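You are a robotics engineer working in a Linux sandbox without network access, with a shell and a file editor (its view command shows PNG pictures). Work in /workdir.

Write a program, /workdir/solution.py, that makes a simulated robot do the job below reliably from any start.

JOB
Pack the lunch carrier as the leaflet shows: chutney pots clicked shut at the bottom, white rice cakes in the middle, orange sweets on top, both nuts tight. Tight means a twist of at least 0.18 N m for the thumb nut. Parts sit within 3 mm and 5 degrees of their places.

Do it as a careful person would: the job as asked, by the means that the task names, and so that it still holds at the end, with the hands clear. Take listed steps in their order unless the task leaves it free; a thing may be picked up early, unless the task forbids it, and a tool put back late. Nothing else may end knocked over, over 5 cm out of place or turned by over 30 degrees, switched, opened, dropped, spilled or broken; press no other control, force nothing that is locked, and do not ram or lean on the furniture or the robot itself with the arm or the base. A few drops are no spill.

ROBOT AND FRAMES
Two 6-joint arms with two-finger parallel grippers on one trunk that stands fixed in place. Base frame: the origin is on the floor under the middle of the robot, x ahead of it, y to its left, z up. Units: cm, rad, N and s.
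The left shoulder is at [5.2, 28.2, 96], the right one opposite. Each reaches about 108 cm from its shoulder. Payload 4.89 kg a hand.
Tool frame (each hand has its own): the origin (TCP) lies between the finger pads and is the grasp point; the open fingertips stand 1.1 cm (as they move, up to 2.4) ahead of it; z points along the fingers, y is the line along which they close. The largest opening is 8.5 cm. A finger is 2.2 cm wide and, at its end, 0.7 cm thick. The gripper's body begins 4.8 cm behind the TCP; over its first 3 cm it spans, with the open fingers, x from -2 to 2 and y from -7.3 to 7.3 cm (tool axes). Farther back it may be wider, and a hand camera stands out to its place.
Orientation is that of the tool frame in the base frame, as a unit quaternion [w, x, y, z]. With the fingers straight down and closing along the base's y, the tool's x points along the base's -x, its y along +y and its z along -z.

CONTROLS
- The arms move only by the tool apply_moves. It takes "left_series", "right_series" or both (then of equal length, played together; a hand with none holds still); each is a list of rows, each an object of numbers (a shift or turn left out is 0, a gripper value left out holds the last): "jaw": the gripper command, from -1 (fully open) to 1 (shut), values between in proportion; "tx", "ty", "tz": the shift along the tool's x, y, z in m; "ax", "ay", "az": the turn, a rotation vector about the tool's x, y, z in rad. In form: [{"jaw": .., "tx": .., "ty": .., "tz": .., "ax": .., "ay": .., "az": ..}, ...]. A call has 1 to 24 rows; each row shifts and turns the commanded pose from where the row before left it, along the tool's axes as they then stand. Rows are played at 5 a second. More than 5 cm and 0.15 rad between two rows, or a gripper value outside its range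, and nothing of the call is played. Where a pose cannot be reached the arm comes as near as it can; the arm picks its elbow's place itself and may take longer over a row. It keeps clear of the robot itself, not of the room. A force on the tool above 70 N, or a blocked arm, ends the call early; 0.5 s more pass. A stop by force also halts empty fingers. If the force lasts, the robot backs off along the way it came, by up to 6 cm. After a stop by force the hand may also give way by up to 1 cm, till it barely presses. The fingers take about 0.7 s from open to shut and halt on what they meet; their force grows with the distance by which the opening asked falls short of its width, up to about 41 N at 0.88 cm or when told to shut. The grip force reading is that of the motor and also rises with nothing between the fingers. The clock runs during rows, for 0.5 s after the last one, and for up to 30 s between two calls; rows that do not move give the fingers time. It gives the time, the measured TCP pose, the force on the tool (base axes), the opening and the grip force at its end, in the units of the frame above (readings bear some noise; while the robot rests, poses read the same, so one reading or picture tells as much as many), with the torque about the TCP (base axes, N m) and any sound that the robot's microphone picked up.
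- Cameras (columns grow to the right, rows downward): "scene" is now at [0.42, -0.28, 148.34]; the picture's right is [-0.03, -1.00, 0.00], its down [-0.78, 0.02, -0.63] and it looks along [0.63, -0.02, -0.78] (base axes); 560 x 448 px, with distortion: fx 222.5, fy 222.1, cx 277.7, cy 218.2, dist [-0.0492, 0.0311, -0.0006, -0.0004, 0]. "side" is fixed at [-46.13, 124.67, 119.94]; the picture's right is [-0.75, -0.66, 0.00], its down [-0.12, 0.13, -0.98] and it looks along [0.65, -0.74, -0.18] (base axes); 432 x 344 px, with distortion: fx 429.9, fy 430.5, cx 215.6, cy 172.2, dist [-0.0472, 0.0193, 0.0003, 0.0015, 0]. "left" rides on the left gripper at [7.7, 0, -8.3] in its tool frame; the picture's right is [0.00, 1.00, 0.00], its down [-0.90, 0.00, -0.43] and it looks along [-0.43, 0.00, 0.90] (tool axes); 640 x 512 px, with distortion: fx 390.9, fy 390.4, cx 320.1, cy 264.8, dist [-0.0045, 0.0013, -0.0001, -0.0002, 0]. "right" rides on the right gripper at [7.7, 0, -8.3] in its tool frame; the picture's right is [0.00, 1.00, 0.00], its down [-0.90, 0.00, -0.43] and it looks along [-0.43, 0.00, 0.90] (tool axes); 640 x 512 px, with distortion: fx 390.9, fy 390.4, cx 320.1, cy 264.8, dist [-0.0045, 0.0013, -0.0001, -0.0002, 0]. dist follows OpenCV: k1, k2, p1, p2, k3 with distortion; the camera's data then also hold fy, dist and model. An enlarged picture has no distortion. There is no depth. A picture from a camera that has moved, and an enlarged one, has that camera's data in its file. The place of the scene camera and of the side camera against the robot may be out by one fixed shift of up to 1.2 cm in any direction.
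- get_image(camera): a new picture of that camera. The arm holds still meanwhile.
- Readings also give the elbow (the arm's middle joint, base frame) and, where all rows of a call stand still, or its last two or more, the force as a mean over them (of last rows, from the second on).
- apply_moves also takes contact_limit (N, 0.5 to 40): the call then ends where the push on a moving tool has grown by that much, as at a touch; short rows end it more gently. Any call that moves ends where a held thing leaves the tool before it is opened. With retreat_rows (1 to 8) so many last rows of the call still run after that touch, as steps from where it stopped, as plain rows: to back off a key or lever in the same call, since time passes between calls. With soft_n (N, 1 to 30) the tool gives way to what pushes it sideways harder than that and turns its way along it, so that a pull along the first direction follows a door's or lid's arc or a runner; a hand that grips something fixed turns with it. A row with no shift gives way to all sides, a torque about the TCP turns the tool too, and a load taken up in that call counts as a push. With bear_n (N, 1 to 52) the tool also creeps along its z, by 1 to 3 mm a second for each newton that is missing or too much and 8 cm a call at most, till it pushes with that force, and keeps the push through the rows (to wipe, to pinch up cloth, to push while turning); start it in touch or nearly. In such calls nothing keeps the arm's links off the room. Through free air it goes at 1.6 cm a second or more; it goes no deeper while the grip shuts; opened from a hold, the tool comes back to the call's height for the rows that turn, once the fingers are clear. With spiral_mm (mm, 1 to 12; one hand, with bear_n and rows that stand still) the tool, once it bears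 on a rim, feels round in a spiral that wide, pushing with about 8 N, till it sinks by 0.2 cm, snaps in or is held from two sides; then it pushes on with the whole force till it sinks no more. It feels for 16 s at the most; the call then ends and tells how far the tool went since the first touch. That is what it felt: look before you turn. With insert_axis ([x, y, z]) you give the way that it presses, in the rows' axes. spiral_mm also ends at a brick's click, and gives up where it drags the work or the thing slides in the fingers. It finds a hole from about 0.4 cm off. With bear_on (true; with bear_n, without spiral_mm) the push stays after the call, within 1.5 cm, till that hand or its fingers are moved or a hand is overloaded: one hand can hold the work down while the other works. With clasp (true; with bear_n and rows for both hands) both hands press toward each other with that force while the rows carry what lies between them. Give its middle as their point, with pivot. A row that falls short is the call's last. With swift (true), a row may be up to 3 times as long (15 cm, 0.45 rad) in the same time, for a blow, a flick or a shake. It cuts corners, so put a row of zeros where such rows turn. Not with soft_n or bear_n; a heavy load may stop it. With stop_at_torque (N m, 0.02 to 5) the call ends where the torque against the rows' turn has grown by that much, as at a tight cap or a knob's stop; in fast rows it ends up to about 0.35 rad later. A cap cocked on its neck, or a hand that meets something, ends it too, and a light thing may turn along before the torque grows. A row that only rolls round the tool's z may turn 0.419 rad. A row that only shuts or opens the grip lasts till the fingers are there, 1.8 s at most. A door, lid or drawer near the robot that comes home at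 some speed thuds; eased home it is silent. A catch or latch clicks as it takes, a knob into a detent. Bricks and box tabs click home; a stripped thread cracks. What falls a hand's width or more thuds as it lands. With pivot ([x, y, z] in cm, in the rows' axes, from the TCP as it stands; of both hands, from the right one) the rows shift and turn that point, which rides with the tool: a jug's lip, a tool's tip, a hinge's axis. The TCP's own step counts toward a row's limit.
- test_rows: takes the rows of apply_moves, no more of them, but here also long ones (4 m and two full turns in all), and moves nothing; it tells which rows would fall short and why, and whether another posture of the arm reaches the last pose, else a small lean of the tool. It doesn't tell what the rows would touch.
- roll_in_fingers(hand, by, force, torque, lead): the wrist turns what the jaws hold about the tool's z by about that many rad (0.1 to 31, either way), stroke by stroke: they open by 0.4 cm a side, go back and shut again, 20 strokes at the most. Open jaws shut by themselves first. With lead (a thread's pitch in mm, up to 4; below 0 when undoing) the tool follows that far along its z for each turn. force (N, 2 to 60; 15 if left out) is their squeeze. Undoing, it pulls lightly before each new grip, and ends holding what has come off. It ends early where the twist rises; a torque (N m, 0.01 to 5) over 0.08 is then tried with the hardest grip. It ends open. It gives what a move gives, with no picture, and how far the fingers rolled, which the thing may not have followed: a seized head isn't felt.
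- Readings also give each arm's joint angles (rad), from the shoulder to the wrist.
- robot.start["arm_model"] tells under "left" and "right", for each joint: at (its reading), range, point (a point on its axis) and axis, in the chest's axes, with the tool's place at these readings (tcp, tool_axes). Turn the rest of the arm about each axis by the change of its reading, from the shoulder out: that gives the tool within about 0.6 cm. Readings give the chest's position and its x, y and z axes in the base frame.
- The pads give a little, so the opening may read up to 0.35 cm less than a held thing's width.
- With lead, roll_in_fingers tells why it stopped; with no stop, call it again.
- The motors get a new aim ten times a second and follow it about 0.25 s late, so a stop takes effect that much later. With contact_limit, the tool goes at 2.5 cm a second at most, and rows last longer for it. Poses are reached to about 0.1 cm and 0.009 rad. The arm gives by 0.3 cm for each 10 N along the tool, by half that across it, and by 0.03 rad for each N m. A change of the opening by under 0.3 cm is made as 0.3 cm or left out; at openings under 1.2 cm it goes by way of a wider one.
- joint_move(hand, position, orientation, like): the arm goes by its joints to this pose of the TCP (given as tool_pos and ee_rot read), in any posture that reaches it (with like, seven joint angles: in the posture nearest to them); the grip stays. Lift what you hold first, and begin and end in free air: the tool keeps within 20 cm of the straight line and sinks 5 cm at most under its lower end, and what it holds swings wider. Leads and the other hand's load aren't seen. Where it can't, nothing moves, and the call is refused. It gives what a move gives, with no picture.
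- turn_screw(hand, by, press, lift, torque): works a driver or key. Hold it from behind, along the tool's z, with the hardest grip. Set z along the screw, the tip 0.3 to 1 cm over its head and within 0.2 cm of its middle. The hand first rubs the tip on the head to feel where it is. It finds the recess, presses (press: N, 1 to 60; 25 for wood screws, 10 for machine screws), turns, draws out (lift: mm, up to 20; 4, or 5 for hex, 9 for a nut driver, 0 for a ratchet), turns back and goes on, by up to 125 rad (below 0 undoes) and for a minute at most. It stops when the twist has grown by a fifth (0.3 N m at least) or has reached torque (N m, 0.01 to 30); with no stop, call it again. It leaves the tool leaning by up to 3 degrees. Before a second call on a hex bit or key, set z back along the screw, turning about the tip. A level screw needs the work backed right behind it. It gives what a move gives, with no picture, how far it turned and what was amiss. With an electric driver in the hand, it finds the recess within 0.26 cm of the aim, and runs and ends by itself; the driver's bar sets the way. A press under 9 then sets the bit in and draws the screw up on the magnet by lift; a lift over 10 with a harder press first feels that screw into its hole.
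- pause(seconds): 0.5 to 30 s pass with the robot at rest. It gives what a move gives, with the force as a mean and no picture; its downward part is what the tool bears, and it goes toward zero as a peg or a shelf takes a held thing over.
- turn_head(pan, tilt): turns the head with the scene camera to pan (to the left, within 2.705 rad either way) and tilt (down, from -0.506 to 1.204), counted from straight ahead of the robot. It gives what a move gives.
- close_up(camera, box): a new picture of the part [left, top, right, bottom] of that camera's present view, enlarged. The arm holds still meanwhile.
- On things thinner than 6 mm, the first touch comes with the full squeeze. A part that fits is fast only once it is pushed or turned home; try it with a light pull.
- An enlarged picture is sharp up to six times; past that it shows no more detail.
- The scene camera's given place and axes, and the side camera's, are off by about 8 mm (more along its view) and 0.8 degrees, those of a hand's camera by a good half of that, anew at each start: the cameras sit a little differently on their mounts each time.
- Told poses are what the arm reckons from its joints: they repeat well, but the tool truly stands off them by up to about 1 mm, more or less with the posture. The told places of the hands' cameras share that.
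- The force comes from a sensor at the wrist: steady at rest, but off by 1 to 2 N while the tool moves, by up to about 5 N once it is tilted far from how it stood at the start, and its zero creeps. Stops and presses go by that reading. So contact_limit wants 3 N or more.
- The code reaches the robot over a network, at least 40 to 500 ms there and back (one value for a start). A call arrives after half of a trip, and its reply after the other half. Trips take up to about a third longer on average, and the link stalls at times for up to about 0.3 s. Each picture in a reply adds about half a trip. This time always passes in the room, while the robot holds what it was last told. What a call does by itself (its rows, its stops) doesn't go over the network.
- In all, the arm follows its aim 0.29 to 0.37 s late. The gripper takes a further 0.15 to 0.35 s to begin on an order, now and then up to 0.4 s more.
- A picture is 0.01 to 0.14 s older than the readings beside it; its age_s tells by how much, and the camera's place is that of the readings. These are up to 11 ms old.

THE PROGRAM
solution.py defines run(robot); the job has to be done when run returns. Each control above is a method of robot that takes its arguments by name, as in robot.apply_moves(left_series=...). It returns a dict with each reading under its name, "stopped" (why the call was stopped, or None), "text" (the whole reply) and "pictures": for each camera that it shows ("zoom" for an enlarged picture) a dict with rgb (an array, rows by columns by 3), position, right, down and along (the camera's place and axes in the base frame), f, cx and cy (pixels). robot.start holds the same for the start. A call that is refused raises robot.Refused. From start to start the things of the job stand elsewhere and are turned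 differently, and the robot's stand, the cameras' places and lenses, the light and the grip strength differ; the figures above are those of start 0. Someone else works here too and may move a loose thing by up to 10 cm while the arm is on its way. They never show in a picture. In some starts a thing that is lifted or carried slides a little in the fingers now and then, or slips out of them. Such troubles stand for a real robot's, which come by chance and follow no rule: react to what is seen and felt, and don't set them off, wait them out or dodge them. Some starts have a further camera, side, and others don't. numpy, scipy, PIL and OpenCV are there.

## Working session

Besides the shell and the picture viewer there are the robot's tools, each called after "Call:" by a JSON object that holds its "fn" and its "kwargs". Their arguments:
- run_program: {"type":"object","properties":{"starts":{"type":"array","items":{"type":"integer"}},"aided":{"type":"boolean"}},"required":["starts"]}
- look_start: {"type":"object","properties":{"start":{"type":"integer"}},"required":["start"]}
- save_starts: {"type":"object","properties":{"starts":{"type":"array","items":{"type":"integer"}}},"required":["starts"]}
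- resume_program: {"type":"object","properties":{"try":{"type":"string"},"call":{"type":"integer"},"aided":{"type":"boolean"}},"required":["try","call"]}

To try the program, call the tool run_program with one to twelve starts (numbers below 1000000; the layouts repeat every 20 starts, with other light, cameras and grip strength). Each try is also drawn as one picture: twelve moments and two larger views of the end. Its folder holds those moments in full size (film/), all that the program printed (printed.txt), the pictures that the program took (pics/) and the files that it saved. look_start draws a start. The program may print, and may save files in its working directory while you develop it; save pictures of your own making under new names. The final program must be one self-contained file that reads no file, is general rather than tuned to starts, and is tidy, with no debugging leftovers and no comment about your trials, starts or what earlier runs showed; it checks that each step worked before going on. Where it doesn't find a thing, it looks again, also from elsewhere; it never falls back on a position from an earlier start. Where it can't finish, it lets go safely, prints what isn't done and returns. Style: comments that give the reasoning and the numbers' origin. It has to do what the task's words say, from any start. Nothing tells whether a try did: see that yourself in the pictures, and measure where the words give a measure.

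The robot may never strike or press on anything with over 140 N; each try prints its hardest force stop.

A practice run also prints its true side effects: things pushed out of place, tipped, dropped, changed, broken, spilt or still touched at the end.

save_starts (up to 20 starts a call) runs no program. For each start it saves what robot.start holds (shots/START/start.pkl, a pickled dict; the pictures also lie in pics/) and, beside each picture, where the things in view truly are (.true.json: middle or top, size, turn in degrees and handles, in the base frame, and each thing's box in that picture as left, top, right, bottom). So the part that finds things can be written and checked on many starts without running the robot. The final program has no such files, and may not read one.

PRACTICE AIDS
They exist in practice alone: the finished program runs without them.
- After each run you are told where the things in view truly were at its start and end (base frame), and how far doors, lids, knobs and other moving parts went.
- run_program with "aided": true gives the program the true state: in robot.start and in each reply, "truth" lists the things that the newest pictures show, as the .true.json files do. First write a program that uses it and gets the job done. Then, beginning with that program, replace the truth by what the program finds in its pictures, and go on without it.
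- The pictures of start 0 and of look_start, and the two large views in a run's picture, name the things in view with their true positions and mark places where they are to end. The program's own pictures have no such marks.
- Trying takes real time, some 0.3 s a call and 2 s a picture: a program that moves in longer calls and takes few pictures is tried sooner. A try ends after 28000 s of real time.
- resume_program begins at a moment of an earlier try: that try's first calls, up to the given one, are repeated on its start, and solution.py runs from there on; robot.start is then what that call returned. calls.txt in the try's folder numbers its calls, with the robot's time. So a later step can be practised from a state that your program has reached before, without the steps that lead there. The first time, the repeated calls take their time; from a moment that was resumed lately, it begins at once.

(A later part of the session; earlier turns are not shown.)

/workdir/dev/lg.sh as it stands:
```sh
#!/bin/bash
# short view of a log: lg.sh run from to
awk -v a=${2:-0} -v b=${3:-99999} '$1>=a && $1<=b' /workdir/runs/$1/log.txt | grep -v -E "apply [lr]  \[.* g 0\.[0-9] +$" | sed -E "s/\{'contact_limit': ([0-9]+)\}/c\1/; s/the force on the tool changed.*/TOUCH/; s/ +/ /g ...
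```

Call:
{"fn": "run_program", "kwargs": {"starts": [35,21,22,23,24,26,27,30,31,32,33,34], "aided": true}}

```text
start 35: the program ran to its end; ended at 1463 s after 572 calls; force stops 0; side effects: none; picture: runs/040_start35/film.png
truly, at the start (base frame, cm): carrier frame middle [68.9, 1.5, 81.5], turned -44.0 degrees; lunch tin middle [57.1, -11.5, 76.2], turned -55.0 degrees; lunch tin middle [43.4, 3.2, 76.2], turned -50.0 degrees; lunch tin middle [54.4, 13.4, 76.2], turned -45.0 degrees; carrier lid middle [94.5, -17.9, 75.2], turned -46.0 degrees; carrier handle middle [76.2, 6.9, 76.6], turned -45.0 degrees; chutney pot middle [68.2, -24.7, 75.7], turned -145.0 degrees; rice cake middle [72.7, -31.8, 75.6], turned 135.0 degrees; sweet ball middle [77.2, -39.7, 76.0], turned 24.0 degrees; chutney pot middle [72.8, -20.6, 75.7], turned 135.0 degrees; rice cake middle [78.4, -26.2, 75.6], turned 135.0 degrees; sweet ball middle [85.4, -33.1, 76.0], turned -129.0 degrees; pot lid middle [81.1, -9.4, 74.6], turned 137.0 degrees; thumb nut middle [60.9, 32.3, 74.9], turned 127.0 degrees; pot lid middle [88.0, -6.0, 74.6], turned 134.0 degrees; thumb nut middle [59.2, 24.5, 74.9], turned 85.0 degrees
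truly, at the end (base frame, cm): carrier frame middle [68.8, 1.6, 81.5], turned -44.0 degrees; lunch tin middle [68.7, 1.6, 80.9], turned -44.0 degrees; lunch tin middle [68.8, 1.7, 76.8], turned -44.0 degrees; lunch tin middle [68.7, 1.5, 85.0], turned -44.0 degrees; carrier lid middle [68.8, 1.5, 88.0], turned -43.0 degrees; carrier handle middle [68.8, 1.6, 90.2], turned -45.0 degrees; chutney pot middle [66.8, -0.5, 76.3], turned -69.0 degrees; rice cake middle [66.7, -0.5, 80.3], turned 172.0 degrees; sweet ball middle [66.7, -0.7, 84.8], turned 111.0 degrees; chutney pot middle [70.9, 3.8, 76.3], turned -169.0 degrees; rice cake middle [70.8, 3.8, 80.3], turned 171.0 degrees; sweet ball middle [70.7, 3.5, 84.8], turned -32.0 degrees; pot lid middle [70.9, 3.8, 77.4], turned 174.0 degrees; thumb nut middle [74.1, -3.6, 88.9], turned 52.0 degrees; pot lid middle [66.8, -0.5, 77.4], turned 120.0 degrees; thumb nut middle [63.5, 6.7, 88.9], turned 11.0 degrees
571 END tin 0.10 tin 0.10 tin 0.14 lid 0.10 handle 0.05 pot 0.11 cake 0.06 sweet 0.15 pot 0.07 cake 0.09 sweet 0.32 lid 0.04 nut 0.08 lid 0.10 nut 0.07
572 The carrier is packed.

start 21: the program ran to its end; ended at 1612 s after 702 calls; force stops 0; side effects: none; picture: runs/040_start21/film.png
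truly, at the start (base frame, cm): carrier frame middle [71.9, -3.5, 81.5], turned -41.0 degrees; lunch tin middle [60.6, -15.0, 76.2], turned -41.0 degrees; lunch tin middle [44.8, 0.5, 76.2], turned -52.0 degrees; lunch tin middle [58.7, 11.0, 76.2], turned -52.0 degrees; carrier lid middle [95.3, -20.3, 75.2], turned -39.0 degrees; carrier handle middle [79.2, 3.6, 76.6], turned -52.0 degrees; chutney pot middle [71.4, -25.2, 75.7], turned 106.0 degrees; rice cake middle [75.9, -33.6, 75.6], turned 130.0 degrees; sweet ball middle [84.0, -37.0, 76.0], turned -160.0 degrees; chutney pot middle [79.0, -21.3, 75.7], turned -166.0 degrees; rice cake middle [82.0, -28.5, 75.6], turned 130.0 degrees; sweet ball middle [93.6, -37.7, 75.6], turned 79.0 degrees; pot lid middle [82.1, -13.1, 74.6], turned 151.0 degrees; thumb nut middle [67.7, 20.3, 74.9], turned -21.0 degrees; pot lid middle [89.3, -7.4, 74.6], turned 137.0 degrees; thumb nut middle [70.3, 14.1, 74.9], turned 79.0 degrees
truly, at the end (base frame, cm): carrier frame middle [71.8, -3.4, 81.5], turned -42.0 degrees; lunch tin middle [71.9, -3.4, 76.8], turned -42.0 degrees; lunch tin middle [71.9, -3.4, 80.9], turned -42.0 degrees; lunch tin middle [71.8, -3.5, 85.0], turned -42.0 degrees; carrier lid middle [71.9, -3.4, 88.0], turned -42.0 degrees; carrier handle middle [71.9, -3.4, 90.2], turned -43.0 degrees; chutney pot middle [73.9, -1.1, 76.3], turned -156.0 degrees; rice cake middle [73.9, -1.2, 80.3], turned 168.0 degrees; sweet ball middle [73.9, -1.2, 84.8], turned -102.0 degrees; chutney pot middle [70.0, -5.5, 76.3], turned -159.0 degrees; rice cake middle [69.9, -5.6, 80.3], turned 128.0 degrees; thumb nut middle [77.4, -8.4, 88.9], turned -62.0 degrees; pot lid middle [70.0, -5.5, 77.4], turned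 146.0 degrees; thumb nut middle [66.3, 1.5, 88.9], turned -46.0 degrees; light switch rocker middle [69.6, 48.4, 119.3], turned to 7.0 degrees (shut -7.0, open 7.0)
truly, parts that move: light switch rocker turns from -7 (shut) to 7 (open) degrees: 7 at the start, 7 to 7 on the way, 7 at the end
513 handle does not go down.
701 END sweet 0.12 lid 0.12 tin 0.10 tin 0.10 tin 0.10 lid 0.10 handle 0.11 pot 0.13 cake 0.10 sweet 0.11 pot 0.25 cake 0.11 nut 0.12 lid 0.24 nut 0.07
702 The carrier is packed.

start 22: the program ran to its end; ended at 1796 s after 774 calls; force stops 0; side effects: none; picture: runs/040_start22/film.png
truly, at the start (base frame, cm): carrier frame middle [69.1, 6.7, 81.5], turned -43.0 degrees; lunch tin middle [55.4, -3.5, 76.2], turned 46.0 degrees; lunch tin middle [40.2, 9.8, 76.2], turned -14.0 degrees; lunch tin middle [57.5, 22.5, 76.2], turned -49.0 degrees; carrier lid middle [92.4, -8.2, 75.2], turned -47.0 degrees; carrier handle middle [76.4, 14.1, 76.6], turned -44.0 degrees; chutney pot middle [66.5, -17.6, 75.7], turned 21.0 degrees; rice cake middle [73.9, -22.8, 75.6], turned -38.0 degrees; sweet ball middle [82.9, -24.8, 76.0], turned -148.0 degrees; chutney pot middle [73.3, -12.9, 75.7], turned 140.0 degrees; rice cake middle [79.4, -18.0, 75.6], turned 140.0 degrees; sweet ball middle [62.5, -23.5, 75.6], turned -16.0 degrees; pot lid middle [79.4, -2.5, 74.6], turned 136.0 degrees; thumb nut middle [73.7, 40.3, 74.9], turned 163.0 degrees; pot lid middle [84.1, 3.4, 74.6], turned 137.0 degrees; thumb nut middle [72.3, 31.3, 74.9], turned 163.0 degrees
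truly, at the end (base frame, cm): carrier frame middle [69.0, 6.7, 81.5], turned -43.0 degrees; lunch tin middle [69.0, 6.8, 76.8], turned -43.0 degrees; lunch tin middle [69.0, 6.6, 80.9], turned -43.0 degrees; lunch tin middle [69.1, 6.7, 85.0], turned -43.0 degrees; carrier lid middle [69.1, 6.7, 88.0], turned -43.0 degrees; carrier handle middle [69.1, 6.7, 90.2], turned -44.0 degrees; chutney pot middle [67.1, 4.6, 76.3], turned 18.0 degrees; rice cake middle [71.0, 8.9, 80.3], turned -11.0 degrees; sweet ball middle [71.0, 8.8, 84.8], turned -102.0 degrees; chutney pot middle [71.1, 8.9, 76.3], turned -174.0 degrees; rice cake middle [67.0, 4.5, 80.3], turned 107.0 degrees; sweet ball middle [67.1, 4.6, 84.8], turned -23.0 degrees; pot lid middle [67.1, 4.6, 77.4], turned -168.0 degrees; thumb nut middle [63.6, 11.8, 88.9], turned 38.0 degrees; pot lid middle [71.0, 8.9, 77.5], turned 103.0 degrees; thumb nut middle [74.4, 1.6, 88.9], turned -18.0 degrees
52 tin has slipped out.
349 tin has slipped out.
576 thumb nut has slipped out.
773 END tin 0.10 tin 0.10 tin 0.10 lid 0.10 handle 0.11 pot 0.18 cake 0.05 sweet 0.12 pot 0.07 cake 0.05 sweet 0.18 lid 0.17 nut 0.07 lid 0.11 nut 0.07
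774 The carrier is packed.

start 23: the program ran to its end; ended at 1523 s after 601 calls; force stops 0; side effects: none; picture: runs/040_start23/film.png
truly, at the start (base frame, cm): carrier frame middle [66.8, -4.6, 81.5], turned -46.0 degrees; lunch tin middle [53.9, -14.4, 76.2], turned -56.0 degrees; lunch tin middle [38.8, -0.3, 76.2], turned -49.0 degrees; lunch tin middle [49.4, 10.9, 76.2], turned -47.0 degrees; carrier lid middle [90.4, -20.1, 75.2], turned -53.0 degrees; carrier handle middle [71.6, 7.0, 76.6], turned -46.0 degrees; chutney pot middle [64.3, -29.0, 75.7], turned 138.0 degrees; rice cake middle [70.2, -34.3, 75.6], turned 138.0 degrees; sweet ball middle [75.2, -38.6, 76.0], turned -55.0 degrees; chutney pot middle [68.8, -21.2, 75.7], turned 89.0 degrees; rice cake middle [75.5, -28.4, 75.6], turned 138.0 degrees; sweet ball middle [83.8, -33.0, 76.0], turned 82.0 degrees; pot lid middle [77.6, -13.3, 74.6], turned 129.0 degrees; thumb nut middle [65.9, 25.3, 74.9], turned 146.0 degrees; pot lid middle [83.4, -6.6, 74.6], turned 138.0 degrees; thumb nut middle [54.8, 21.7, 74.9], turned 12.0 degrees
truly, at the end (base frame, cm): carrier frame middle [66.8, -4.6, 81.5], turned -47.0 degrees; lunch tin middle [66.8, -4.5, 76.8], turned -47.0 degrees; lunch tin middle [66.8, -4.6, 80.9], turned -47.0 degrees; lunch tin middle [66.8, -4.6, 85.0], turned -47.0 degrees; carrier lid middle [66.8, -4.6, 88.0], turned -47.0 degrees; carrier handle middle [66.8, -4.6, 90.2], turned -48.0 degrees; chutney pot middle [69.0, -2.4, 76.3], turned -175.0 degrees; rice cake middle [64.6, -6.7, 80.3], turned 172.0 degrees; sweet ball middle [69.0, -2.6, 84.8], turned -3.0 degrees; chutney pot middle [64.7, -6.5, 76.3], turned 82.0 degrees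; rice cake middle [69.0, -2.5, 80.3], turned 172.0 degrees; sweet ball middle [64.7, -6.6, 84.8], turned 115.0 degrees; pot lid middle [64.7, -6.5, 77.4], turned 172.0 degrees; thumb nut middle [61.7, 0.8, 88.9], turned -41.0 degrees; pot lid middle [69.0, -2.4, 77.4], turned 142.0 degrees; thumb nut middle [71.8, -10.0, 88.9], turned -53.0 degrees
82 chutney pot has slipped out.
600 END tin 0.10 tin 0.00 tin 0.00 lid 0.00 handle 0.05 pot 0.16 cake 0.05 sweet 0.07 pot 0.18 cake 0.05 sweet 0.12 lid 0.17 nut 0.07 lid 0.15 nut 0.07
601 The carrier is packed.

start 24: the program ran to its end; ended at 1366 s after 609 calls; force stops 0; side effects: none; picture: runs/040_start24/film.png
truly, at the start (base frame, cm): carrier frame middle [65.1, 2.8, 81.5], turned -45.0 degrees; lunch tin middle [53.8, -9.0, 76.2], turned -44.0 degrees; lunch tin middle [40.1, 3.5, 76.2], turned -45.0 degrees; lunch tin middle [52.6, 17.3, 76.2], turned -43.0 degrees; carrier lid middle [90.5, -14.5, 75.2], turned -43.0 degrees; carrier handle middle [74.4, 11.5, 76.6], turned -42.0 degrees; chutney pot middle [65.6, -20.5, 75.7], turned -127.0 degrees; rice cake middle [69.5, -25.6, 75.6], turned 131.0 degrees; sweet ball middle [74.7, -31.5, 76.0], turned 131.0 degrees; chutney pot middle [70.4, -14.4, 75.7], turned 131.0 degrees; rice cake middle [76.6, -21.8, 75.6], turned 127.0 degrees; sweet ball middle [80.8, -26.3, 76.0], turned 131.0 degrees; pot lid middle [76.5, -4.7, 74.6], turned -26.0 degrees; thumb nut middle [55.7, 32.0, 74.9], turned -56.0 degrees; pot lid middle [81.9, 0.2, 74.6], turned 128.0 degrees; thumb nut middle [63.4, 30.1, 74.9], turned 44.0 degrees
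truly, at the end (base frame, cm): carrier frame middle [65.0, 2.9, 81.5], turned -45.0 degrees; lunch tin middle [65.1, 2.8, 76.8], turned -45.0 degrees; lunch tin middle [65.0, 2.8, 80.9], turned -45.0 degrees; lunch tin middle [65.1, 2.8, 85.0], turned -45.0 degrees; carrier lid middle [65.0, 2.8, 88.0], turned -45.0 degrees; carrier handle middle [65.1, 2.8, 90.2], turned -46.0 degrees; chutney pot middle [67.2, 5.0, 76.3], turned -1.0 degrees; sweet ball middle [63.0, 0.7, 84.8], turned -174.0 degrees; chutney pot middle [63.1, 0.8, 76.3], turned -174.0 degrees; rice cake middle [62.9, 0.7, 80.3], turned -179.0 degrees; sweet ball middle [67.2, 5.0, 84.8], turned -174.0 degrees; pot lid middle [63.1, 0.8, 77.4], turned -1.0 degrees; thumb nut middle [70.2, -2.4, 88.9], turned -131.0 degrees; pot lid middle [67.2, 5.0, 77.4], turned 103.0 degrees; thumb nut middle [59.8, 8.1, 88.9], turned 15.0 degrees; light switch rocker middle [62.5, 55.5, 119.3], turned to 7.0 degrees (shut -7.0, open 7.0)
truly, parts that move: light switch rocker turns from -7 (shut) to 7 (open) degrees: 7 at the start, 7 to 7 on the way, 7 at the end
608 END cake 0.08 tin 0.14 tin 0.10 tin 0.14 lid 0.10 handle 0.15 pot 0.10 sweet 0.15 pot 0.23 cake 0.08 sweet 0.10 lid 0.22 nut 0.09 lid 0.08 nut 0.07
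609 The carrier is packed.

start 26: the program ran to its end; ended at 1754 s after 616 calls; force stops 0; side effects: none; picture: runs/040_start26/film.png
truly, at the start (base frame, cm): carrier frame middle [63.8, -4.0, 81.5], turned -50.0 degrees; lunch tin middle [54.5, -17.8, 76.2], turned -50.0 degrees; lunch tin middle [36.8, -0.2, 76.2], turned -28.0 degrees; lunch tin middle [49.4, 10.4, 76.2], turned -46.0 degrees; carrier lid middle [89.6, -19.5, 75.2], turned -51.0 degrees; carrier handle middle [73.0, 4.1, 76.6], turned -43.0 degrees; chutney pot middle [67.0, -29.2, 75.7], turned 109.0 degrees; rice cake middle [72.0, -34.1, 75.6], turned 135.0 degrees; sweet ball middle [76.5, -39.3, 76.0], turned -2.0 degrees; chutney pot middle [72.2, -22.8, 75.7], turned 135.0 degrees; rice cake middle [77.7, -28.4, 75.6], turned 135.0 degrees; sweet ball middle [83.3, -34.1, 76.0], turned 135.0 degrees; pot lid middle [75.4, -13.1, 74.6], turned 137.0 degrees; thumb nut middle [52.1, 21.7, 74.9], turned 177.0 degrees; pot lid middle [81.2, -7.0, 74.6], turned 36.0 degrees; thumb nut middle [58.9, 19.9, 74.9], turned -156.0 degrees
truly, at the end (base frame, cm): carrier frame middle [52.3, -3.2, 81.5], turned -160.0 degrees; lunch tin middle [52.2, -3.2, 76.8], turned -160.0 degrees; lunch tin middle [52.3, -3.2, 80.9], turned -160.0 degrees; lunch tin middle [52.3, -3.2, 85.0], turned -159.0 degrees; carrier lid middle [52.3, -3.2, 88.0], turned -160.0 degrees; carrier handle middle [52.3, -3.3, 90.2], turned -160.0 degrees; chutney pot middle [51.1, -0.5, 76.3], turned 42.0 degrees; rice cake middle [50.9, 0.1, 80.3], turned 81.0 degrees; sweet ball middle [53.0, -5.1, 84.8], turned -86.0 degrees; chutney pot middle [53.6, -5.4, 76.3], turned 83.0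 degrees; thumb nut middle [59.2, -0.7, 88.9], turned -99.0 degrees; thumb nut middle [45.4, -5.8, 88.9], turned -19.0 degrees; light switch rocker middle [62.5, 48.4, 119.3], turned to 7.0 degrees (shut -7.0, open 7.0)
truly, parts that move: light switch rocker turns from -7 (shut) to 7 (open) degrees: 7 at the start, 7 to 7 on the way, 7 at the end
207 handle has slipped out.
557 thumb nut is not where it was.
615 END cake 0.61 sweet 0.91 lid 0.21 lid 0.68 tin 0.10 tin 0.00 tin 0.00 lid 0.00 handle 0.11 pot 0.22 cake 0.61 sweet 0.98 pot 0.68 nut 0.08 nut 0.10
616 The carrier is packed.

start 27: the program ran to its end; ended at 1553 s after 635 calls; force stops 0; side effects: none; picture: runs/040_start27/film.png
truly, at the start (base frame, cm): carrier frame middle [71.1, -3.8, 81.5], turned -45.0 degrees; lunch tin middle [60.1, -17.1, 76.2], turned -134.0 degrees; lunch tin middle [41.5, -1.6, 76.2], turned 116.0 degrees; lunch tin middle [54.9, 9.0, 76.2], turned -47.0 degrees; carrier lid middle [97.0, -20.5, 75.2], turned -46.0 degrees; carrier handle middle [77.7, 3.5, 76.6], turned -45.0 degrees; chutney pot middle [72.6, -28.8, 75.7], turned 135.0 degrees; rice cake middle [78.2, -34.4, 75.6], turned 135.0 degrees; sweet ball middle [90.9, -35.8, 76.0], turned 8.0 degrees; chutney pot middle [80.3, -21.9, 75.7], turned 153.0 degrees; rice cake middle [83.9, -28.8, 75.6], turned 135.0 degrees; sweet ball middle [72.3, -38.4, 75.6], turned 106.0 degrees; pot lid middle [82.9, -14.3, 74.6], turned 128.0 degrees; thumb nut middle [75.2, 20.8, 74.9], turned 112.0 degrees; pot lid middle [89.1, -8.0, 74.6], turned 147.0 degrees; thumb nut middle [63.0, 17.6, 74.9], turned 109.0 degrees
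truly, at the end (base frame, cm): carrier frame middle [71.1, -3.8, 81.5], turned -44.0 degrees; lunch tin middle [71.1, -3.9, 76.8], turned 136.0 degrees; lunch tin middle [71.1, -3.8, 80.9], turned 136.0 degrees; lunch tin middle [71.0, -3.9, 85.0], turned -44.0 degrees; carrier lid middle [71.1, -3.9, 88.0], turned -44.0 degrees; carrier handle middle [71.1, -3.8, 90.2], turned -45.0 degrees; chutney pot middle [73.2, -1.6, 76.3], turned -170.0 degrees; rice cake middle [69.1, -5.9, 80.3], turned 174.0 degrees; sweet ball middle [69.0, -5.9, 84.8], turned 103.0 degrees; chutney pot middle [69.1, -5.9, 76.3], turned 148.0 degrees; rice cake middle [73.2, -1.7, 80.3], turned 171.0 degrees; sweet ball middle [73.0, -1.9, 84.8], turned 112.0 degrees; pot lid middle [73.2, -1.6, 77.4], turned 153.0 degrees; thumb nut middle [65.7, 1.3, 88.9], turned 82.0 degrees; thumb nut middle [76.4, -9.0, 88.9], turned 3.0 degrees; light switch rocker middle [69.6, 48.4, 119.3], turned to 7.0 degrees (shut -7.0, open 7.0)
truly, parts that move: light switch rocker turns from -7 (shut) to 7 (open) degrees: 7 at the start, 7 to 7 on the way, 7 at the end
337 rice cake has slipped out.
634 END lid 0.10 tin 0.10 tin 0.00 tin 0.14 lid 0.10 handle 0.05 pot 0.07 cake 0.10 sweet 0.08 pot 0.11 cake 0.06 sweet 0.32 lid 0.04 nut 0.10 nut 0.08
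635 The carrier is packed.

start 30: the program ran to its end; ended at 1558 s after 569 calls; force stops 0; side effects: none; picture: runs/040_start30/film.png
truly, at the start (base frame, cm): carrier frame middle [71.0, 3.5, 81.5], turned -50.0 degrees; lunch tin middle [59.1, -8.3, 76.2], turned 43.0 degrees; lunch tin middle [45.6, 5.8, 76.2], turned -44.0 degrees; lunch tin middle [55.7, 16.9, 76.2], turned -40.0 degrees; carrier lid middle [95.1, -12.4, 75.2], turned -46.0 degrees; carrier handle middle [80.2, 10.2, 76.6], turned -39.0 degrees; chutney pot middle [71.0, -18.8, 75.7], turned 127.0 degrees; rice cake middle [75.8, -25.1, 75.6], turned 127.0 degrees; sweet ball middle [80.6, -31.4, 76.0], turned 127.0 degrees; chutney pot middle [77.4, -14.0, 75.7], turned 127.0 degrees; rice cake middle [82.2, -20.3, 75.6], turned 127.0 degrees; sweet ball middle [87.0, -26.6, 76.0], turned 127.0 degrees; pot lid middle [83.7, -5.0, 74.6], turned 142.0 degrees; thumb nut middle [68.8, 37.0, 74.9], turned -110.0 degrees; pot lid middle [89.0, 0.7, 74.6], turned 151.0 degrees; thumb nut middle [67.9, 21.2, 74.9], turned 29.0 degrees
truly, at the end (base frame, cm): carrier frame middle [71.0, 3.6, 81.5], turned -49.0 degrees; lunch tin middle [71.1, 3.6, 76.8], turned -49.0 degrees; lunch tin middle [71.0, 3.6, 80.9], turned -49.0 degrees; lunch tin middle [71.1, 3.6, 85.0], turned -49.0 degrees; carrier lid middle [71.0, 3.6, 88.0], turned -49.0 degrees; carrier handle middle [71.1, 3.6, 90.2], turned -50.0 degrees; chutney pot middle [73.4, 5.5, 76.3], turned 78.0 degrees; rice cake middle [73.3, 5.5, 80.3], turned 169.0 degrees; sweet ball middle [68.8, 1.6, 84.8], turned -171.0 degrees; chutney pot middle [68.9, 1.7, 76.3], turned -172.0 degrees; rice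 cake middle [68.8, 1.6, 80.3], turned 169.0 degrees; sweet ball middle [73.3, 5.6, 84.8], turned -171.0 degrees; pot lid middle [73.4, 5.5, 77.4], turned 163.0 degrees; thumb nut middle [75.8, -2.0, 88.9], turned 163.0 degrees; pot lid middle [68.9, 1.7, 77.4], turned -148.0 degrees; thumb nut middle [66.2, 9.2, 88.9], turned -51.0 degrees
568 END tin 0.10 tin 0.00 tin 0.10 lid 0.00 handle 0.11 pot 0.16 cake 0.08 sweet 0.09 pot 0.18 cake 0.07 sweet 0.07 lid 0.15 nut 0.08 lid 0.18 nut 0.08
569 The carrier is packed.

start 31: the program ran to its end; ended at 1502 s after 653 calls; force stops 0; side effects: none; picture: runs/040_start31/film.png
truly, at the start (base frame, cm): carrier frame middle [76.4, 0.5, 81.5], turned -49.0 degrees; lunch tin middle [65.1, -11.8, 76.2], turned 129.0 degrees; lunch tin middle [47.6, 2.4, 76.2], turned -67.0 degrees; lunch tin middle [61.8, 14.4, 76.2], turned -49.0 degrees; carrier lid middle [106.3, -11.2, 75.2], turned -41.0 degrees; carrier handle middle [79.3, 13.7, 76.6], turned -47.0 degrees; chutney pot middle [76.4, -23.9, 75.7], turned 136.0 degrees; rice cake middle [82.2, -29.3, 75.6], turned 136.0 degrees; sweet ball middle [87.9, -34.8, 76.0], turned 136.0 degrees; chutney pot middle [83.4, -15.9, 75.7], turned -54.0 degrees; rice cake middle [88.4, -24.8, 75.6], turned -58.0 degrees; sweet ball middle [96.0, -27.9, 76.0], turned -31.0 degrees; pot lid middle [86.6, -8.3, 74.6], turned 139.0 degrees; thumb nut middle [63.7, 28.2, 74.9], turned 99.0 degrees; pot lid middle [94.2, -4.1, 74.6], turned 21.0 degrees; thumb nut middle [68.1, 22.7, 74.9], turned 124.0 degrees
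truly, at the end (base frame, cm): carrier frame middle [76.4, 0.5, 81.5], turned -50.0 degrees; lunch tin middle [76.5, 0.6, 76.8], turned 130.0 degrees; lunch tin middle [76.4, 0.5, 85.0], turned -50.0 degrees; lunch tin middle [76.5, 0.5, 80.9], turned -50.0 degrees; carrier lid middle [76.5, 0.4, 88.0], turned -50.0 degrees; carrier handle middle [76.4, 0.5, 90.2], turned -51.0 degrees; chutney pot middle [78.8, 2.6, 76.3], turned -174.0 degrees; rice cake middle [74.2, -1.5, 80.3], turned 168.0 degrees; sweet ball middle [78.0, 1.9, 84.8], turned -177.0 degrees; chutney pot middle [74.2, -1.2, 76.3], turned 18.0 degrees; rice cake middle [78.8, 2.4, 80.3], turned -38.0 degrees; thumb nut middle [71.6, 6.2, 88.9], turned 11.0 degrees; pot lid middle [74.2, -1.2, 77.4], turned 31.0 degrees; thumb nut middle [81.2, -5.1, 88.9], turned -14.0 degrees; light switch rocker middle [73.2, 51.9, 119.3], turned to 7.0 degrees (shut -7.0, open 7.0)
truly, parts that move: light switch rocker turns from -7 (shut) to 7 (open) degrees: 7 at the start, 7 to 7 on the way, 7 at the end
102 chutney pot is not where it was.
652 END sweet 0.34 lid 0.20 tin 0.14 tin 0.00 tin 0.10 lid 0.14 handle 0.05 pot 0.21 cake 0.12 sweet 0.88 pot 0.25 cake 0.11 nut 0.07 lid 0.25 nut 0.10
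653 The carrier is packed.

start 32: the program ran to its end; ended at 1491 s after 650 calls; force stops 0; side effects: none; picture: runs/040_start32/film.png
truly, at the start (base frame, cm): carrier frame middle [63.5, -3.3, 81.5], turned -55.0 degrees; lunch tin middle [52.9, -16.5, 76.2], turned -50.0 degrees; lunch tin middle [39.0, -3.0, 76.2], turned -46.0 degrees; lunch tin middle [51.8, 12.8, 76.2], turned 135.0 degrees; carrier lid middle [89.1, -19.8, 75.2], turned -45.0 degrees; carrier handle middle [72.6, 1.7, 76.6], turned -44.0 degrees; chutney pot middle [65.1, -26.7, 75.7], turned -81.0 degrees; rice cake middle [72.1, -33.6, 75.6], turned 135.0 degrees; sweet ball middle [77.6, -39.2, 76.0], turned 135.0 degrees; chutney pot middle [73.6, -20.0, 75.7], turned -73.0 degrees; rice cake middle [77.7, -28.0, 75.6], turned 135.0 degrees; sweet ball middle [86.4, -33.1, 76.0], turned -95.0 degrees; pot lid middle [76.0, -13.1, 74.6], turned 135.0 degrees; thumb nut middle [68.0, 27.4, 74.9], turned -173.0 degrees; pot lid middle [82.2, -8.7, 74.6], turned 124.0 degrees; thumb nut middle [57.6, 25.8, 74.9], turned 127.0 degrees
truly, at the end (base frame, cm): carrier frame middle [63.5, -3.4, 81.5], turned -55.0 degrees; lunch tin middle [63.6, -3.5, 76.8], turned -56.0 degrees; lunch tin middle [63.5, -3.5, 80.9], turned -56.0 degrees; lunch tin middle [63.5, -3.6, 85.0], turned 124.0 degrees; carrier lid middle [63.5, -3.5, 88.0], turned -56.0 degrees; carrier handle middle [63.5, -3.4, 90.2], turned -56.0 degrees; chutney pot middle [66.1, -1.8, 76.3], turned 2.0 degrees; rice cake middle [61.0, -5.2, 80.3], turned 160.0 degrees; sweet ball middle [65.9, -1.8, 84.8], turned 179.0 degrees; chutney pot middle [61.2, -5.1, 76.3], turned 1.0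 degrees; rice cake middle [65.9, -1.8, 80.3], turned 161.0 degrees; sweet ball middle [61.1, -5.1, 84.8], turned -11.0 degrees; pot lid middle [66.1, -1.8, 77.4], turned 129.0 degrees; thumb nut middle [59.3, 2.6, 88.9], turned 109.0 degrees; pot lid middle [61.2, -5.1, 77.4], turned 86.0 degrees; thumb nut middle [67.7, -9.5, 88.9], turned 40.0 degrees
295 rice cake has slipped out.
649 END tin 0.14 tin 0.10 tin 0.20 lid 0.10 handle 0.05 pot 0.19 cake 0.09 sweet 0.14 pot 0.17 cake 0.13 sweet 0.08 lid 0.19 nut 0.09 lid 0.16 nut 0.08
650 The carrier is packed.

start 33: the program ran to its end; ended at 1614 s after 690 calls; force stops 0; side effects: none; picture: runs/040_start33/film.png
truly, at the start (base frame, cm): carrier frame middle [67.9, 13.2, 81.5], turned -51.0 degrees; lunch tin middle [54.5, 4.8, 76.2], turned -52.0 degrees; lunch tin middle [40.0, 17.0, 76.2], turned 31.0 degrees; lunch tin middle [54.4, 27.6, 76.2], turned -45.0 degrees; carrier lid middle [93.1, -3.4, 75.2], turned -48.0 degrees; carrier handle middle [76.5, 20.7, 76.6], turned -45.0 degrees; chutney pot middle [68.3, -10.6, 75.7], turned 17.0 degrees; rice cake middle [73.1, -15.1, 75.6], turned 133.0 degrees; sweet ball middle [80.4, -22.1, 76.0], turned -170.0 degrees; chutney pot middle [73.5, -3.9, 75.7], turned 133.0 degrees; rice cake middle [78.9, -9.6, 75.6], turned 133.0 degrees; sweet ball middle [84.3, -15.4, 76.0], turned 133.0 degrees; pot lid middle [78.7, 4.7, 74.6], turned 130.0 degrees; thumb nut middle [69.4, 45.5, 74.9], turned -172.0 degrees; pot lid middle [85.2, 8.1, 74.6], turned 117.0 degrees; thumb nut middle [59.8, 36.5, 74.9], turned 23.0 degrees
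truly, at the end (base frame, cm): carrier frame middle [67.8, 13.2, 81.5], turned -51.0 degrees; lunch tin middle [67.9, 13.2, 76.8], turned -50.0 degrees; lunch tin middle [67.8, 13.1, 80.9], turned -50.0 degrees; lunch tin middle [67.9, 13.2, 85.0], turned -50.0 degrees; carrier lid middle [67.8, 13.1, 88.0], turned -50.0 degrees; carrier handle middle [67.8, 13.2, 90.2], turned -52.0 degrees; chutney pot middle [65.6, 11.3, 76.3], turned 47.0 degrees; rice cake middle [70.0, 15.0, 80.3], turned 164.0 degrees; sweet ball middle [65.6, 11.3, 84.8], turned -79.0 degrees; chutney pot middle [70.2, 15.2, 76.3], turned -175.0 degrees; rice cake middle [65.5, 11.3, 80.3], turned 172.0 degrees; sweet ball middle [70.0, 15.0, 84.8], turned -107.0 degrees; pot lid middle [65.6, 11.3, 77.4], turned 150.0 degrees; thumb nut middle [63.1, 18.9, 88.9], turned 107.0 degrees; pot lid middle [70.2, 15.2, 77.5], turned 97.0 degrees; thumb nut middle [72.5, 7.5, 88.9], turned -61.0 degrees
689 END tin 0.10 tin 0.10 tin 0.10 lid 0.10 handle 0.05 pot 0.14 cake 0.16 sweet 0.14 pot 0.14 cake 0.03 sweet 0.17 lid 0.13 nut 0.08 lid 0.17 nut 0.08
690 The carrier is packed.

start 34: the program ran to its end; ended at 1457 s after 644 calls; force stops 0; side effects: none; picture: runs/040_start34/film.png
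truly, at the start (base frame, cm): carrier frame middle [64.1, 9.2, 81.5], turned -40.0 degrees; lunch tin middle [53.2, -2.1, 76.2], turned -43.0 degrees; lunch tin middle [37.4, 13.1, 76.2], turned -41.0 degrees; lunch tin middle [52.3, 27.0, 76.2], turned -54.0 degrees; carrier lid middle [88.6, -6.0, 75.2], turned -33.0 degrees; carrier handle middle [72.4, 18.9, 76.6], turned -43.0 degrees; chutney pot middle [61.6, -15.1, 75.7], turned -53.0 degrees; rice cake middle [68.8, -20.1, 75.6], turned 132.0 degrees; sweet ball middle [65.6, -27.0, 75.7], turned -76.0 degrees; chutney pot middle [69.9, -6.4, 75.7], turned 61.0 degrees; rice cake middle [74.7, -14.7, 75.6], turned 132.0 degrees; sweet ball middle [78.2, -22.2, 76.0], turned -33.0 degrees; pot lid middle [75.6, 0.7, 74.6], turned -132.0 degrees; thumb nut middle [60.7, 44.9, 74.9], turned 27.0 degrees; pot lid middle [81.3, 6.1, 74.6], turned -142.0 degrees; thumb nut middle [65.0, 41.2, 74.9], turned 114.0 degrees
truly, at the end (base frame, cm): carrier frame middle [64.1, 9.3, 81.5], turned -40.0 degrees; lunch tin middle [64.1, 9.3, 76.8], turned -41.0 degrees; lunch tin middle [64.1, 9.3, 80.9], turned -40.0 degrees; lunch tin middle [64.1, 9.3, 85.0], turned -40.0 degrees; carrier lid middle [64.1, 9.3, 88.0], turned -39.0 degrees; carrier handle middle [64.1, 9.3, 90.2], turned -41.0 degrees; chutney pot middle [62.2, 7.1, 76.3], turned -13.0 degrees; rice cake middle [66.0, 11.7, 80.3], turned 153.0 degrees; sweet ball middle [62.2, 7.0, 84.8], turned -65.0 degrees; chutney pot middle [66.1, 11.5, 76.3], turned 160.0 degrees; rice cake middle [62.3, 7.1, 80.3], turned 113.0 degrees; sweet ball middle [66.0, 11.7, 84.8], turned 27.0 degrees; pot lid middle [62.2, 7.1, 77.4], turned -93.0 degrees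; thumb nut middle [69.7, 4.5, 88.9], turned -19.0 degrees; pot lid middle [66.1, 11.5, 77.4], turned -133.0 degrees; thumb nut middle [58.4, 14.1, 88.9], turned -66.0 degrees
643 END tin 0.00 tin 0.00 tin 0.00 lid 0.00 handle 0.05 pot 0.11 cake 0.11 sweet 0.06 pot 0.13 cake 0.16 sweet 0.12 lid 0.10 nut 0.10 lid 0.12 nut 0.07
644 The carrier is packed.
```

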